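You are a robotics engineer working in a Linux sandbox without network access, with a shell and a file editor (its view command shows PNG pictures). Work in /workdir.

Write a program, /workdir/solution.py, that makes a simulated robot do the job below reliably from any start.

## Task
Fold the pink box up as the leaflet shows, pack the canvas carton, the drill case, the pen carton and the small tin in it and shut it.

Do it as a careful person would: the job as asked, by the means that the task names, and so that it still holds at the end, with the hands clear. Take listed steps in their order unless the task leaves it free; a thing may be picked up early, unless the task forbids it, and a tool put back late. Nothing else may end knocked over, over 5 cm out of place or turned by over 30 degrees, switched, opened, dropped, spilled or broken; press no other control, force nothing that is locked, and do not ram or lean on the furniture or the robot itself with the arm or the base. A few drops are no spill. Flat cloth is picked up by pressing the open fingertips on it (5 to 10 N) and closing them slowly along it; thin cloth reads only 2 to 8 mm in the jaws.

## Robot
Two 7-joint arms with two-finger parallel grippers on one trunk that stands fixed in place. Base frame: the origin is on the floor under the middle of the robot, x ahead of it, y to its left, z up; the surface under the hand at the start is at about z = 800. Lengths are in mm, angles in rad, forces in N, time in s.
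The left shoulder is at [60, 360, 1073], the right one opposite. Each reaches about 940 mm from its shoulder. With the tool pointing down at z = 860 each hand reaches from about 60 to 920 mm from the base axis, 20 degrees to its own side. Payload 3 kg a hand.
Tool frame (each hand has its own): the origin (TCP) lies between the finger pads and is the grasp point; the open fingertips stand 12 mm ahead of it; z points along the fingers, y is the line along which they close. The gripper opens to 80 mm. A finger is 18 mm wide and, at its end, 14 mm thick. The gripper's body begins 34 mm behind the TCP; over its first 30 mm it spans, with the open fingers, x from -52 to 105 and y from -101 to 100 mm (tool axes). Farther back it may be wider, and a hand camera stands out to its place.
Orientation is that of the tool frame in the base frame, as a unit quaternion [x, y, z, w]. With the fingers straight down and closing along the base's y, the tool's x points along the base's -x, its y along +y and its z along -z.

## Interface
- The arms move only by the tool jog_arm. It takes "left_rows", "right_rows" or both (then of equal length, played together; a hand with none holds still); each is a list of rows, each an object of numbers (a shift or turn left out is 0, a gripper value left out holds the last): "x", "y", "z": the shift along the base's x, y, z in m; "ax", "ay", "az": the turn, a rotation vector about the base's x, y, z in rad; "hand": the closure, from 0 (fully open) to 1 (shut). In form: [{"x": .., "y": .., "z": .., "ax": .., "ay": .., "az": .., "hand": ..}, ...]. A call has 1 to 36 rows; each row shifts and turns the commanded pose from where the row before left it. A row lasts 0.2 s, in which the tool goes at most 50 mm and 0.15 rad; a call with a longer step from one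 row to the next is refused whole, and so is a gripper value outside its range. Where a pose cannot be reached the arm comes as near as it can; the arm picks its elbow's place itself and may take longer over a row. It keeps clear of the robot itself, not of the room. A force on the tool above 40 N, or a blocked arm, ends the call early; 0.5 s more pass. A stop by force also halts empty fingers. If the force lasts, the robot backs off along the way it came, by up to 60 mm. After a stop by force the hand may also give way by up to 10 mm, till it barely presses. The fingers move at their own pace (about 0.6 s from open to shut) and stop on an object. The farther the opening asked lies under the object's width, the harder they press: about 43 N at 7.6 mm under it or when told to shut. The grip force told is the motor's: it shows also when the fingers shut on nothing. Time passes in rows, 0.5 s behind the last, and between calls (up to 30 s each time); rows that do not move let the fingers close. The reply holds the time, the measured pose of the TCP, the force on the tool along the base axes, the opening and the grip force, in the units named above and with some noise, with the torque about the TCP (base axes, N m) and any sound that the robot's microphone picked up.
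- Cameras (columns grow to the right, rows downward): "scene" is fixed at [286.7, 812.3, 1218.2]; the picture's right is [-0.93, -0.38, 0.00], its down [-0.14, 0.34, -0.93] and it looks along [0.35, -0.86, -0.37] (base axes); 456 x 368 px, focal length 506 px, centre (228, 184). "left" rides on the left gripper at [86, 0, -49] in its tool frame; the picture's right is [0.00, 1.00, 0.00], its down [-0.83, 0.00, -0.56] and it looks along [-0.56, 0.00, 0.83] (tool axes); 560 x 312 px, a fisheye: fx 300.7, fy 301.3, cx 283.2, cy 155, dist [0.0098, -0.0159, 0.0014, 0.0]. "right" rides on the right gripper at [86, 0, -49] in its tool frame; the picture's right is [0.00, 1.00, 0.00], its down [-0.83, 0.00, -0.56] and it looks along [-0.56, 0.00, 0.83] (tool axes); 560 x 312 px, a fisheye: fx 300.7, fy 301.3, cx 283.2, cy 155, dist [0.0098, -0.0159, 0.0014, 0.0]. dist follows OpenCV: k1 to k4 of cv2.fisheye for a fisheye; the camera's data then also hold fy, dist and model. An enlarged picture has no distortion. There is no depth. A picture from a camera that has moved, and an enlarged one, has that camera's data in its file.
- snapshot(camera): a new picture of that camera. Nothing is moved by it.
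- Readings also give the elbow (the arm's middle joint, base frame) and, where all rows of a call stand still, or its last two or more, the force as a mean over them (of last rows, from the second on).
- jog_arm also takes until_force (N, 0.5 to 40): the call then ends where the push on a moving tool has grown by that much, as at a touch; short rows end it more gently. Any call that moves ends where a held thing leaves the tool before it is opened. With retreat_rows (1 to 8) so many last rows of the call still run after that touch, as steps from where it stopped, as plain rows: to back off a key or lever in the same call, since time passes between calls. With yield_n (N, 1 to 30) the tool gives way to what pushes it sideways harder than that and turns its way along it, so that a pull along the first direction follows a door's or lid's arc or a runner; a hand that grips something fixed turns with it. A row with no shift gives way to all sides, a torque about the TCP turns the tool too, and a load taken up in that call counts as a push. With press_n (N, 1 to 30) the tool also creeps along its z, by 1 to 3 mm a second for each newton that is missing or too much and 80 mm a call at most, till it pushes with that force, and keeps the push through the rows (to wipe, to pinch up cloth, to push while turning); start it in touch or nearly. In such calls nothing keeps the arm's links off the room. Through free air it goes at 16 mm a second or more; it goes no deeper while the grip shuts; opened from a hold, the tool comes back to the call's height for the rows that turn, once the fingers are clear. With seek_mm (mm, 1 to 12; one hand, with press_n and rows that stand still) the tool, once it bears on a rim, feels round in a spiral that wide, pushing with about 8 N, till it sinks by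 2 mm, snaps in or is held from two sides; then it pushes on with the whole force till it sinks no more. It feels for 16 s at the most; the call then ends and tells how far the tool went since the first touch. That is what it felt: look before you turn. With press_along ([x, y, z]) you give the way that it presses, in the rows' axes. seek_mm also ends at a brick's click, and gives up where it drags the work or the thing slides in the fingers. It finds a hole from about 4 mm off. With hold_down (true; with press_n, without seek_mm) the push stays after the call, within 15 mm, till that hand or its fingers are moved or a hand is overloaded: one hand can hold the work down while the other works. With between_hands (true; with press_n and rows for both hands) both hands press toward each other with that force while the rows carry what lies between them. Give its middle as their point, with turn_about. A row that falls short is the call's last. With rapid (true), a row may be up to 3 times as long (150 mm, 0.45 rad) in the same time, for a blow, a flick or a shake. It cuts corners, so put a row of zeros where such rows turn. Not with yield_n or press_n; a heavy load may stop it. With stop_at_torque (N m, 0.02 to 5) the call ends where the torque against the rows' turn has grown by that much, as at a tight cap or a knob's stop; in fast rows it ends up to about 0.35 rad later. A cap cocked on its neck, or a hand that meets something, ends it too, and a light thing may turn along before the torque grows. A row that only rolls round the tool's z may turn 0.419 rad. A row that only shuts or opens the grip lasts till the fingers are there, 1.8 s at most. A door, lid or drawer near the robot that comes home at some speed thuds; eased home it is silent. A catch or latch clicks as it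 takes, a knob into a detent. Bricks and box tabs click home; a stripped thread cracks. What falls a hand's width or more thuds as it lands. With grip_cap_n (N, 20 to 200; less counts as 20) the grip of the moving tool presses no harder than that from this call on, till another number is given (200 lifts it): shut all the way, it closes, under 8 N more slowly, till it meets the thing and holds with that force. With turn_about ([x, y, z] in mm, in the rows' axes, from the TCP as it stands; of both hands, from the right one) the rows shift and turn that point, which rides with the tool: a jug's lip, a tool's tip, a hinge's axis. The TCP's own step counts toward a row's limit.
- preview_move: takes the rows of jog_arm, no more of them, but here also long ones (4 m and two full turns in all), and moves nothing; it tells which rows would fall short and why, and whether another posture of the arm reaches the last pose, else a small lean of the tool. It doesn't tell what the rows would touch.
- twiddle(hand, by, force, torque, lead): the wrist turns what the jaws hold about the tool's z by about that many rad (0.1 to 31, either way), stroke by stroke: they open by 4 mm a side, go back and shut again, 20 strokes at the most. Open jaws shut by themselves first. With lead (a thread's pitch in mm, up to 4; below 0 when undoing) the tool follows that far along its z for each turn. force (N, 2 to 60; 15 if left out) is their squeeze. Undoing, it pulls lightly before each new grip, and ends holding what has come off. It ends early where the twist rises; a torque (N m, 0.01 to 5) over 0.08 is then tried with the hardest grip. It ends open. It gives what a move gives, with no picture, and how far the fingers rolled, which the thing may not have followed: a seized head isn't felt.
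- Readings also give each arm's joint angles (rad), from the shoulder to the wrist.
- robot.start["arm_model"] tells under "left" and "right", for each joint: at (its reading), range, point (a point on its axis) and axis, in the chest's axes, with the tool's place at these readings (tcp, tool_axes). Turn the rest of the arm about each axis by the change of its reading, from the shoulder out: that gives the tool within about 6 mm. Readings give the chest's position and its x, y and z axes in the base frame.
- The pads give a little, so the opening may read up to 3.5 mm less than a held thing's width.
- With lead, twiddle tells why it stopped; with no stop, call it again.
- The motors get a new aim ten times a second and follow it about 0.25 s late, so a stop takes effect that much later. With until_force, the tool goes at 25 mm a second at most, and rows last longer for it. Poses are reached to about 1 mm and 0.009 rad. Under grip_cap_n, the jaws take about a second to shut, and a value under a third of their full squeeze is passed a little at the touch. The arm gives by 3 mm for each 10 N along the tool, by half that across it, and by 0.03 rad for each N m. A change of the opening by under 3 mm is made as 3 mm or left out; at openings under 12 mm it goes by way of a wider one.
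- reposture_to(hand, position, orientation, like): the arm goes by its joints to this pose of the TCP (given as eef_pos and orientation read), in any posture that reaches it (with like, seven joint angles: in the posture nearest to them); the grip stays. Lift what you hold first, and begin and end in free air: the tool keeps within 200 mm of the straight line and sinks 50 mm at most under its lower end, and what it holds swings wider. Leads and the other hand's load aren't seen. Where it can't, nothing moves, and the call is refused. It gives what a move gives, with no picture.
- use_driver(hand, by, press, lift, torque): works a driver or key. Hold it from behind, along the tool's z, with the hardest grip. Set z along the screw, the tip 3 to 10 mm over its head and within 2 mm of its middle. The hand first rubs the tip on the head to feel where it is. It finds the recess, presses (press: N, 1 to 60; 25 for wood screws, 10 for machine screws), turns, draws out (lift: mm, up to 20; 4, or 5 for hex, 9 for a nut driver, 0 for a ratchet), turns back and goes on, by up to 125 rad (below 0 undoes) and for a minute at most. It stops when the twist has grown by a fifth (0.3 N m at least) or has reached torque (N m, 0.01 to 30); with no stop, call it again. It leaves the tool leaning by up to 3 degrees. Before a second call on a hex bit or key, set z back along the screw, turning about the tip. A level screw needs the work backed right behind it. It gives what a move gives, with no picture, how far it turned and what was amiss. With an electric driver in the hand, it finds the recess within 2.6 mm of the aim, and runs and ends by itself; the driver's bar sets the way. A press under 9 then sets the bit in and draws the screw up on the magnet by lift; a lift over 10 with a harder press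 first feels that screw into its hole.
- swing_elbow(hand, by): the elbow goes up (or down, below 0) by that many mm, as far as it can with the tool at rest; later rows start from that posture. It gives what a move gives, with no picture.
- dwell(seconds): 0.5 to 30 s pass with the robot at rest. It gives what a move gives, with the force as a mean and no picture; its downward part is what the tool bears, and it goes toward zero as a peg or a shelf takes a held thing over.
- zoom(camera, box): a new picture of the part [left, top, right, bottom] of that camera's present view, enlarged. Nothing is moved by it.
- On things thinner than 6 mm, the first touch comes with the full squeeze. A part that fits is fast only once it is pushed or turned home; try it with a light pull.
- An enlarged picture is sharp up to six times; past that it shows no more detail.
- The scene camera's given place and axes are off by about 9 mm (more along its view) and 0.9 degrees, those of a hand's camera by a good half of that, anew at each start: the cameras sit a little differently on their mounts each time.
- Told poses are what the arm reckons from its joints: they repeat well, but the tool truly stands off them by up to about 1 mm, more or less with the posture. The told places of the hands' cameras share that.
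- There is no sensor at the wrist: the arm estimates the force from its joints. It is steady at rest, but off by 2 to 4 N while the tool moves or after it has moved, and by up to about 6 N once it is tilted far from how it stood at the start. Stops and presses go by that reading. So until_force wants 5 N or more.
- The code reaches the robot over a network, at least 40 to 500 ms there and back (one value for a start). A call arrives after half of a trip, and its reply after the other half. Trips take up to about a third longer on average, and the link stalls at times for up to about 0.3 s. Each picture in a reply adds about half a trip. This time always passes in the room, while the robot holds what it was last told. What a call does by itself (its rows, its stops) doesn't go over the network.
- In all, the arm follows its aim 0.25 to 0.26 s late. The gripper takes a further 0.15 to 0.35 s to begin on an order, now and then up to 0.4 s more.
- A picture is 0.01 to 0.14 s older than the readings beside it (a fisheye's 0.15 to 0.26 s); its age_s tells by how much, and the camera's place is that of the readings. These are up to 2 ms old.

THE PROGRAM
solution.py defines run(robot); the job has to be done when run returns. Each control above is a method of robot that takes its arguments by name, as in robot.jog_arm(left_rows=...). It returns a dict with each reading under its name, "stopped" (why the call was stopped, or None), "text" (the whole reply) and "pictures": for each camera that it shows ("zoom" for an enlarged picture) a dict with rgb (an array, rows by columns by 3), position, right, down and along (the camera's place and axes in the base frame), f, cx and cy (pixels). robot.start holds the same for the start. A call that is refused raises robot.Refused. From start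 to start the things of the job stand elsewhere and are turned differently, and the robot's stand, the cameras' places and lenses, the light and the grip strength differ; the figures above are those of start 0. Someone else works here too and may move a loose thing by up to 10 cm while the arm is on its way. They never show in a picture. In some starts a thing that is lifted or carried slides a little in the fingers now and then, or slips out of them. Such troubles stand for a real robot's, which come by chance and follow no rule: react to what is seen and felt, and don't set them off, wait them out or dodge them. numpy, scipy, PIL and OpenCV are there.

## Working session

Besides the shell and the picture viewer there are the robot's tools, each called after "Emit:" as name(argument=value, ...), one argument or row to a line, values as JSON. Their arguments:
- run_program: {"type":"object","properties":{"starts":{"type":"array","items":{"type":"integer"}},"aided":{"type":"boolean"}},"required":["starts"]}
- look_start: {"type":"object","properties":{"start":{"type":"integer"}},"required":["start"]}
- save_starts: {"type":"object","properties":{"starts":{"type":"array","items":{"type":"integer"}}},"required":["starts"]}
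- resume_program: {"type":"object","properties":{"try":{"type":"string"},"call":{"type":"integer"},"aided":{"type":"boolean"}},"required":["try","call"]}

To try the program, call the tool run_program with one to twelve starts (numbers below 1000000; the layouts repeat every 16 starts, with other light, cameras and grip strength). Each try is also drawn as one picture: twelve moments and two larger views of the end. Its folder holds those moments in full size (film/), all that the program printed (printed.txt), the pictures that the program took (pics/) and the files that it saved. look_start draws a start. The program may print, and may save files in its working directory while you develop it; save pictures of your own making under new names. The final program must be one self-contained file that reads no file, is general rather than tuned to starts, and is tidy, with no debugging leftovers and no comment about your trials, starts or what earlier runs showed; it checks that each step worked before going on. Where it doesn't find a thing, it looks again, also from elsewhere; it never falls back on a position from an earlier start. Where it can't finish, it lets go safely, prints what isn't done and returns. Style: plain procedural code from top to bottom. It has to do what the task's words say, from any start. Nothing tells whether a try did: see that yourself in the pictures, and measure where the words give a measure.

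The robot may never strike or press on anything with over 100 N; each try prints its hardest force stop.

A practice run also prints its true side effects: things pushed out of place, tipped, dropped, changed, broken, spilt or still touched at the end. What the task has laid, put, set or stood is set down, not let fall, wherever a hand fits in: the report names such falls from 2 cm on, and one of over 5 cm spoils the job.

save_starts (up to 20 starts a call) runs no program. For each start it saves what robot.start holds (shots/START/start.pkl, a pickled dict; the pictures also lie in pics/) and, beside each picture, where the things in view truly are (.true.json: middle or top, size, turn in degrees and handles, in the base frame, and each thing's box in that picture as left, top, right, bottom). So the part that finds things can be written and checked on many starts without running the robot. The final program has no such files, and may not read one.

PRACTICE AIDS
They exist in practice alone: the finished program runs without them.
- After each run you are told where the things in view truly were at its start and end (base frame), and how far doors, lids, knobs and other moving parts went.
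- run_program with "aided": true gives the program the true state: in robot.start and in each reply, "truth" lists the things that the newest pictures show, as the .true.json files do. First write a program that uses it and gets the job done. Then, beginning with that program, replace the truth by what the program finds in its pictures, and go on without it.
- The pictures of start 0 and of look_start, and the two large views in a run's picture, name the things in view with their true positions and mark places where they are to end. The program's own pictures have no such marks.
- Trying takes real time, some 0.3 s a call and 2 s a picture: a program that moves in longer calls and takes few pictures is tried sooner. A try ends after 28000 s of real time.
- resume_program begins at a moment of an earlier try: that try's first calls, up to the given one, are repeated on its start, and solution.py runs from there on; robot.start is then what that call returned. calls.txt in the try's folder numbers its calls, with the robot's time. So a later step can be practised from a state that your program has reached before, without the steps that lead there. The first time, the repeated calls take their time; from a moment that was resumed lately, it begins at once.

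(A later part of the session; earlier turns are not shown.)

```bash
cd /workdir && cat runs/056_start8/log.txt | sed -E 's/ J \[[^]]*\]//g' | cut -c1-170 | head -70
```

```text
== 5 exp call 199
# 200 travel<park  l [533.3 511.8 300.2] F [0.4 0.5 1.7] w 80.0
# 201 travel<look_at  r [-30.2  -7.8 309.8] F [-0.1  0.5  1.4] w 79.8
@ 202 r box 568.9,-269.6,59.7 cov 0.98 err -0.1,-1.6,-0.3 FW=50(51) iw=14(13) lw=66(65) lfe=90(85) rw=66(65)
# 203 travel<park  l [536.5 508.8 301.1] F [-0.9  1.1  1.8] w 80.0
# 204 travel<look_at  r [-30.1  -7.6 310.1] F [-0.4  0.9  1.5] w 79.8
@ 205 r box 568.6,-269.4,59.8 cov 0.97 err -0.4,-1.4,-0.2 lfe=90(85)
# 206 travel<park  r [-254.   -22.4  301.1] F [-0.6 -0.2  0.7] w 79.8
# 207 travel<approach  r [-125.4  -55.1  129.9] F [0.7 0.2 1.3] w 49.8
# 208 hold_wall<roll_front  r [-108.   -55.3   38.5] F [1.3 0.  0.9] w 49.8
# 209 hold_wall<roll_front  r [-107.6  -54.9   38.8] F [0.7 1.6 1.9] w 2.8
# 210 roll_front<fold_front  r [-92.3 -55.6  42.3] F [ 0.2  0.  -0.3] w 2.8
# 211 roll_front<fold_front  r [-91.7 -55.8  42.2] F [-4.2 -0.3 16.1] w 2.8
# 212 travel<approach  l [ 99.6 143.1 153.9] F [1.  0.1 0.7] w 80.0
# 213 raise_front_again<roll_front  l [ 99.3 122.9  64.1] F [0.  0.3 2. ] w 63.0
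# 214 raise_front_again<roll_front  l [74.9 48.6 66. ] F [-0.9  7.4  4. ] w 66.4
# 215 roll_front<fold_front  l [75.  36.7 65. ] F [-0.7  5.4  3.1] w 69.6
# 216 roll_front<fold_front  l [74.6 36.8 60.5] F [1.8 3.3 4.9] w 65.8
# 217 roll_front<fold_front  l [73.5 37.1 55.9] F [0.5 4.7 5.2] w 62.9
# 218 roll_front<fold_front  l [71.9 36.9 55.7] F [ 0.8  5.6 12.3] w 59.4
# 219 roll_front<fold_front  l [69.7 36.6 57.8] F [ 2.9  1.5 16.7] w 56.8
# 220 roll_front<fold_front  l [67.2 39.5 58.7] F [ 5.7 -3.3 21.2] w 56.2
# 221 roll_front<fold_front  l [ 49.9 106.7  42.7] F [ 2.3 -1.4  0.3] w 80.0
! 222 roll_front<fold_front  l [49.1 99.6 41.5] F [ 3.7 -2.2  0.9] w 45.5 left hand out of reach, approached as far as the arm can: row 1 (row 1: the arm would meet the o
P roll the front wall: the arm falls short
# 223 back_off<fold_front  l [49.1 99.5 41.4] F [ 4.  -2.4  0.2] w 45.6
! 224 back_off<fold_front  l [ 49.6  99.3 115.3] F [ 1.3 -1.3  1.3] w 45.0 left hand out of reach, approached as far as the arm can: row 6 (row 6: the arm would meet the 
! 225 park<front_is_locked  l [ 49.6  99.2 115.3] F [ 1.2 -1.3  1.3] w 45.0 left hand out of reach, approached as far as the arm can: row 1 (row 1: the arm would meet the
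# 226 travel<park  l [537.  506.9 301.4] F [0.4 0.7 0.4] w 80.0
# 227 park<front_is_locked  l [536.  507.5 300.5] F [ 0.8 -0.9  1.6] w 80.0
# 228 release_wall<front_is_locked  r [-90.  -56.7  41.1] F [-0.7  0.8  0.2] w 39.8
# 229 release_wall<front_is_locked  r [-92.2 -54.6 124.6] F [0.5 0.2 1.2] w 39.8
# 230 travel<look_at  r [-31.6  -7.7 303. ] F [-0.4  0.3  0.8] w 79.8
# 231 travel<look_at  r [-30.8  -7.6 308.7] F [1.1 0.  1.6] w 79.8
@ 232 r box 570.7,-268.6,59.7 cov 1.00 err -1.3,-1.6,-0.3 FW=52(51) iw=43(45) lw=66(65) lfe=90(85) rw=66(65)
# 233 travel<park  r [-256.6  -20.9  300.8] F [0.9 0.7 1.4] w 79.8
# 234 park<roll_front  r [-255.7  -21.1  300.5] F [0.1 1.1 1.8] w 79.8
# 235 travel<approach  r [-125.5  -55.1  129.3] F [0.5 1.2 0.4] w 49.8
# 236 hold_wall<roll_front  r [-106.5  -54.4   38.3] F [ 1.3 -0.1  0.2] w 49.8
# 237 hold_wall<roll_front  r [-106.6  -54.4   38.1] F [ 1.  -0.5  0.1] w 2.8
# 238 roll_front<fold_front  r [-91.2 -54.4  41.7] F [-0.2  0.6  1. ] w 2.8
# 239 roll_front<fold_front  r [-90.4 -55.   41.9] F [-4.8  0.3 18.8] w 2.8
# 240 travel<approach  l [100.3 123.  154.6] F [1.  1.1 1.5] w 80.0
# 241 raise_front_again<roll_front  l [100.1 103.   65.3] F [0.8 0.1 1.8] w 62.0
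# 242 raise_front_again<roll_front  l [73.7 41.7 56.6] F [1.2 6.7 2.8] w 59.8
# 243 roll_front<fold_front  l [73.2 35.8 55.6] F [2.2 5.  8. ] w 59.6
# 244 roll_front<fold_front  l [69.8 36.1 58.5] F [ 3.4  1.  15.5] w 57.1
# 245 roll_front<fold_front  l [67.7 37.9 62. ] F [ 7.8 -1.7 25.7] w 56.4
# 246 roll_front<fold_front  l [50.4 98.6 60.8] F [ 8.1  1.1 28.8] w 80.0
! 247 roll_front<fold_front  l [47.6 91.  62.1] F [ 9.4 -7.5 26.9] w 46.8 left hand out of reach, approached as far as the arm can: row 1 (row 1: the arm would meet the o
P roll the front wall: the arm falls short
# 248 back_off<fold_front  l [47.5 91.1 62. ] F [ 9.2 -7.2 27.3] w 46.8
! 249 back_off<fold_front  l [ 50.8 101.6 117.4] F [ 1.  -1.1  1.4] w 45.0 left hand out of reach, approached as far as the arm can: row 5 (row 5: the arm would meet the 
! 250 park<front_is_locked  l [ 50.4 101.5 117.2] F [ 0.8 -1.4  1.2] w 45.0 left hand out of reach, approached as far as the arm can: row 1 (row 1: the arm would meet the
# 251 travel<park  l [535.  510.6 300.3] F [-0.7 -0.5  1.3] w 80.0
# 252 park<front_is_locked  l [534.2 509.3 300.6] F [-1.5 -0.3  2.1] w 80.0
# 253 release_wall<front_is_locked  r [-90.1 -55.3  40.6] F [-1.  -0.4  1.7] w 39.8
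# 254 release_wall<front_is_locked  r [-91.8 -53.9 124.2] F [-0.4  1.3  1.4] w 39.8
# 255 travel<look_at  r [-33.1  -7.9 302.2] F [-0.6  0.5  1. ] w 79.8
# 256 travel<look_at  r [-30.   -7.9 309.7] F [0.4 0.5 0.7] w 79.8
@ 257 r box 573.1,-266.6,59.4 cov 0.99 err -0.9,-1.6,0.4 FW=52(51) iw=43(45) lw=66(65) rw=66(65)
# 258 travel<park  r [-258.6  -21.1  300.8] F [-0.6  1.3  2.2] w 79.8
# 259 park<roll_front  r [-258.   -22.1  300.8] F [-0.9 -0.2  1.1] w 79.8
# 260 travel<approach  r [-126.7  -55.2  129.4] F [1.1 1.4 0.8] w 49.8
# 261 hold_wall<roll_front  r [-109.2  -54.7   38.4] F [-0.6  1.8  1.4] w 49.8
# 262 hold_wall<roll_front  r [-109.   -54.9   38.9] F [-0.7  1.5  3. ] w 2.8
# 263 roll_front<fold_front  r [-92.9 -54.7  42.7] F [1.3 0.4 4.9] w 2.8
# 264 roll_front<fold_front  r [-92.3 -54.9  42.3] F [-5.   0.4 22.9] w 2.8
# 265 travel<approach  l [ 98.8 123.2 155.4] F [0.1 1.8 2.3] w 80.0
# 266 raise_front_again<roll_front  l [ 99.1 102.9  65.6] F [2.4 1.2 3.1] w 62.0
```

```bash
cd /workdir && ls && wc -l src/*.py
```

```text
dev
pics
runs
shots
solution.py
src
start0
v
   59 src/a_head.py
   84 src/b_model.py
  228 src/c_vision.py
  100 src/d_find.py
  192 src/e_motion.py
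  426 src/f_fold.py
  292 src/g_pack.py
  138 src/h_lid.py
   41 src/z_run.py
 1560 total
```

```bash
cd /workdir && cat src/a_head.py src/b_model.py src/e_motion.py
```

```text
"""Fold the pink mailer box, pack the four things in it and shut it.

Lengths are in mm and angles in degrees.  The box frame has its origin on the table under the
middle of the box's floor, +Y toward the front wall, +X toward the left side wall and +Z up.
"""
import re
from types import SimpleNamespace

import cv2
import numpy as np
from scipy.ndimage import binary_fill_holes
from scipy.spatial.transform import Rotation

UP = np.array([0., 0., 1.])
DOWN = np.diag([-1., 1., -1.])
HANDS = ('left', 'right')
SIDE = {'left': 1, 'right': -1}
SHOULDER = {'left': np.array([60., 360.]), 'right': np.array([60., -360.])}
GRIP_HEIGHT, CARRY_HEIGHT = 21, 30

S = SimpleNamespace()


def rot(axis, deg):
    return Rotation.from_rotvec(np.radians(deg) * np.asarray(axis, float)).as_matrix()


def rx(deg):
    return rot((1, 0, 0), deg)


def ry(deg):
    return rot((0, 1, 0), deg)


def rz(deg):
    return rot((0, 0, 1), deg)


def cos(deg):
    return np.cos(np.radians(deg))


def sin(deg):
    return np.sin(np.radians(deg))


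def heading(v):
    return np.degrees(np.arctan2(v[1], v[0]))


def wrap(deg, period=360):
    return (deg + period / 2) % period - period / 2


def unit(v):
    v = np.asarray(v, float)
    return v / np.linalg.norm(v)


# ---------------------------------------------------------------- the shapes of the things

def mirrored(half):
    return half + [(-x, y) for x, y in reversed(half)]


def box_panels():
    """name: (parent, a point of the crease, the way outward from it, outline), all as they lie flat."""
    panels = {
        'floor': (None, None, None, mirrored([(91.5, -86.5), (91.5, 86.5)])),
        'front wall': ('floor', (0, 86.5), (0, 1), mirrored([(91.5, 86.5), (91.5, 139.7)])),
        'wall top': ('front wall', (0, 139.7), (0, 1), mirrored([(88.5, 139.7), (88.5, 146.3)])),
        'inner wall': ('wall top', (0, 146.3), (0, 1), mirrored(
            [(88.5, 146.3), (85.5, 198), (67, 198), (65, 201), (33, 201), (31, 198)])),
        'back wall': ('floor', (0, -86.5), (0, -1), mirrored([(91.5, -139.8), (91.5, -86.5)])),
        'lid': ('back wall', (0, -139.8), (0, -1), mirrored([(88, -303), (88, -139.8)])),
        'flap': ('lid', (0, -303), (0, -1), mirrored([(70.5, -347), (82.5, -303)])),
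    }
    wing = [(86.7, -146.5), (94, -147), (105, -154), (118.5, -171), (131.5, -194), (131.5, -279), (86.7, -296)]
    ear = [(94, 83.3), (142.7, 83.3), (142.7, 123), (133, 143.3), (94, 143.3)]
    for side, s in SIDE.items():
        wall = [(91.5, -83.3), (144.7, -83.3), (144.7, 83.3), (91.5, 83.3)]
        panels[side + ' wall'] = ('floor', (s * 91.5, 0), (s, 0), [(s * x, y) for x, y in wall])
        panels[side + ' wing'] = ('lid', (s * 86.7, 0), (s, 0), [(s * x, y) for x, y in wing])
        for end, e in (('front', 1), ('back', -1)):
            panels[f'{side} {end} ear'] = (side + ' wall', (0, e * 83.3), (0, e), [(s * x, e * y) for x, y in ear])
    return panels


def outline_points(corners, spacing):
    """Points along a closed outline, and at each the direction that leads out of it."""
    corners = np.array(corners, float)
    ahead = np.roll(corners, -1, 0)
    sense = np.sign(np.sum(corners[:, 0] * ahead[:, 1] - corners[:, 1] * ahead[:, 0]))
    points, outward, is_corner = [], [], []
    for a, b in zip(corners, ahead):
        n = int(np.ceil(np.linalg.norm(b - a) / spacing))
        along = unit(b - a)
        for i in range(n):
            points.append(np.r_[a + (b - a) * i / n, 0])
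            outward.append([sense * along[1], -sense * along[0], 0])
            is_corner.append(i == 0)
    return np.array(points), np.array(outward), np.array(is_corner)


PANELS = box_panels()
OUTLINES = {name: outline_points(panel[3], 6) for name, panel in PANELS.items()}


def box_faces(state):
    """The panels as they stand: (outline, axes, origin, half thickness) in the box frame."""
    frames = {}
    for name, (parent, crease, outward, _) in PANELS.items():
        if parent is None:
            frames[name] = np.eye(3), 1.5 * UP
            continue
        axes, origin = frames[parent]
        fold = rot((outward[1], -outward[0], 0), state[name])
        crease = np.r_[crease, 0]
        frames[name] = axes @ fold, origin + axes @ (crease - fold @ crease)
    return [(OUTLINES[name], axes, origin, 1.5) for name, (axes, origin) in frames.items()]


def rectangle(a, b):
    return outline_points(mirrored([(a / 2, -b / 2), (a / 2, b / 2)]), 4)


def carton_faces(length, width, height):
    faces = [(rectangle(length, width), np.eye(3), height * UP, 0)]
    for s in (1, -1):
        faces.append((rectangle(length, height), rx(90), np.array([0, s * width / 2, height / 2]), 0))
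        faces.append((rectangle(height, width), ry(90), np.array([s * length / 2, 0, height / 2]), 0))
    return faces


def disc(radius):
    return outline_points([(radius * cos(a), radius * sin(a)) for a in range(0, 360, 30)], 3)


def level_face(outline, height):
    return [(outline, np.eye(3), height * UP, 0)]



# ---------------------------------------------------------------- moving the hands

PARK = {'left': np.array([400., 450., 1100.]), 'right': np.array([460., -500., 1100.])}
EASY_POSTURE = [0, 0, 0, 2.25, 0, 1, 0]


def measured(hand):
    return np.array(S.reply[hand + '_eef_pos'], float), Rotation.from_quat(S.reply[hand + '_orientation']).as_matrix()


def opening(hand):
    return S.reply[hand + '_gripper_width']


def force(hand):
    return np.array(S.reply[hand + '_wrist_force'], float)


def closure(width):
    return float(np.clip(1 - width / 80, 0, 1))


def between(start, way, step, turn):
    """The poses, one a row, that lead from start through the waypoints (position, axes[, opening])."""
    poses = []
    p0, r0 = start
    for p1, r1, *width in way:
        spin = Rotation.from_matrix(r1 @ r0.T).as_rotvec()
        n = int(max(1, np.ceil(np.linalg.norm(p1 - p0) / step), np.ceil(np.linalg.norm(spin) / turn)))
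        for t in np.arange(1, n + 1) / n:
            poses.append((p0 + t * (p1 - p0), Rotation.from_rotvec(t * spin).as_matrix() @ r0, *width))
        p0, r0 = p1, r1
    return poses


def rows_for(start, poses):
    rows = []
    for (p0, r0, *_), (p1, r1, *width) in zip([start] + poses, poses):
        numbers = np.r_[(p1 - p0) / 1000, Rotation.from_matrix(r1 @ r0.T).as_rotvec()]
        rows.append(dict(zip(('x', 'y', 'z', 'ax', 'ay', 'az'), map(float, numbers))))
        if width:
            rows[-1]['hand'] = closure(width[0])
    return rows


def move(ways, step=30, turn=0.12, exact=True, **options):
    """Lead the hands through their waypoints, {hand: [...]}.  Returns whether a touch asked for ended it."""
    plans = {hand: between(S.aim[hand], way, step, turn) for hand, way in ways.items()}
    count = max(map(len, plans.values()))
    plans = {hand: plan + [plan[-1][:2]] * (count - len(plan)) for hand, plan in plans.items()}
    for first in range(0, count, 36):
        part = {hand: plan[first:first + 36] for hand, plan in plans.items()}
        S.reply = S.robot.jog_arm(**{hand + '_rows': rows_for(S.aim[hand], part[hand]) for hand in part}, **options)
        S.aim.update({hand: part[hand][-1][:2] for hand in part})
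        S.clicks += S.reply['text'].count('click')
        why = S.reply['stopped']
        short = re.search(r'short by ([\d.]+) mm and ([\d.]+) rad', S.reply['text'])
        if why is None and short and (float(short.group(1)) > 3 or float(short.group(2)) > 0.08):
            why = 'the arm falls short'
        if why is None:
            continue
        aims, S.aim = S.aim, {hand: measured(hand) for hand in HANDS}
        if 'as was asked' in why:
            return True
        if 'falls short' in why and not exact:
            return False
        if 'left the tool' not in why or S.load:
            raise RuntimeError(why)
        # A springy panel has slid off a finger, which does no harm: go on from that row.
        row = re.search(r'row (\d+)', S.reply['text'])
        done = first + (int(row.group(1)) - 1 if row else 0)
        rest = {hand: plans[hand][done:] if hand in plans else [aims[hand]] for hand in HANDS}
        return move(rest, step * 1.01, min(turn * 1.01, 0.149), exact, **options)
    return False


def shift(hand, by, **options):
    position, axes = S.aim[hand]
    return move({hand: [(position + np.asarray(by, float), axes)]}, **options)


def set_jaws(hand, width, **options):
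    move({hand: [(*S.aim[hand], width)]}, **options)


def hand_yaw(axes):
    """The hand's turn about the vertical, counted through the range that the wrist has."""
    return wrap(heading(-axes[:, 0]) - 45) + 45


def travel(hand, position, axes, *width, step=45):
    """Go through free air to a pose, and see that the hand has got there."""
    for _ in range(3):
        here, turned = S.aim[hand]
        way = [(position, axes, *width)]
        if abs(hand_yaw(axes) - hand_yaw(turned)) > 120:
            way.insert(0, ((here + position) / 2, rz((hand_yaw(axes) + hand_yaw(turned)) / 2) @ DOWN, *width))
        move({hand: way + [(position, axes)]}, step=step, turn=0.148, exact=False)
        here, turned = measured(hand)
        off, askew = np.linalg.norm(here - position), Rotation.from_matrix(turned @ axes.T).magnitude()
        if off > 1.5 or askew > 0.015:
            S.aim[hand] = here, turned
        if off < 4 and askew < 0.04:
            return True
    return False


def approach(hand, position, axes, *width, step=45):
    if not travel(hand, position, axes, *width, step=step):
        raise RuntimeError(f'the {hand} hand does not reach its place')


def park(hand):
    """Take a free hand out of the way, and bring its arm back into an easy posture."""
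    here, axes = S.aim[hand]
    if here[2] < S.table + 200:
        move({hand: [(np.r_[here[:2], S.table + 200], axes)]}, step=45, exact=False)
    travel(hand, PARK[hand], DOWN, 80)
    if abs(S.reply[hand + '_joint angles'][2]) > 0.3:
        try:
            S.reply = S.robot.reposture_to(hand=hand, position=list(PARK[hand]), orientation=[0, 1, 0, 0],
                                           like=EASY_POSTURE)
        except S.robot.Refused as trouble:
            print(f'The {hand} arm keeps its posture: {trouble}')
        S.aim[hand] = measured(hand)


def back_off(hand):
    """Let go of whatever card the hand has, and draw it out the way it points."""
    S.aim[hand] = here, axes = measured(hand)
    set_jaws(hand, max(opening(hand), 36))
    move({hand: [(here - 40 * axes[:, 2], axes), (here - 40 * axes[:, 2] + 70 * UP, axes)]}, step=20, exact=False)


def attempt(what, hands, action, is_done, tries=3):
    """Do a step till the check finds it done."""
    for _ in range(tries):
        try:
            action()
        except RuntimeError as trouble:
            print(f'{what}: {trouble}')
            for hand in hands:
                back_off(hand)
        if is_done():
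            return
    raise RuntimeError(f'could not {what}')


# ---------------------------------------------------------------- looking

def box_axes():
    return rz(S.box['yaw'])


def world(point):
    """A point of the box frame in the base frame."""
    return np.array([S.box['x'], S.box['y'], S.table]) + box_axes() @ np.asarray(point, float)


def in_box(point):
    return box_axes().T @ (point - world((0, 0, 0)))


def take_picture(hand):
    pic = dict(S.robot.snapshot(camera=hand)['pictures'][hand], hand=hand)
    pic['clear'] = clear_of_hands(pic)
    return pic


def look_at(hand, target, yaw=0, distance=400, tilt=15):
    """A picture from that far off; with a tilt of 34 degrees the camera looks straight down."""
    axes = rz(yaw) @ ry(tilt) @ DOWN
    travel(hand, target - axes @ (distance * np.array([-0.56, 0, 0.83]) + [86, 0, -49]), axes, 80)
    return take_picture(hand)


def see_box(unknown=None, hand='right', at=(0, -60, 0), distance=400, tilt=15, guesses=({},)):
    """Look at the box and bring its place and its creases' angles up to date."""
    for yaw, farther in ((0, 0), (-25 * SIDE[hand], 40), (0, 110)):
        pic = look_at(hand, world(at), yaw, distance + farther, tilt)
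        state, share = find_box(pic, [{**S.box, **guess} for guess in guesses], unknown or {})
        if share > 0.55:
            S.box = state
            return pic
    raise RuntimeError('the box is not to be seen')


def crease_within(name, low, high, **view):
    see_box({name: np.arange(0, 131, 4)}, **view)
    return low <= S.box[name] <= high
```

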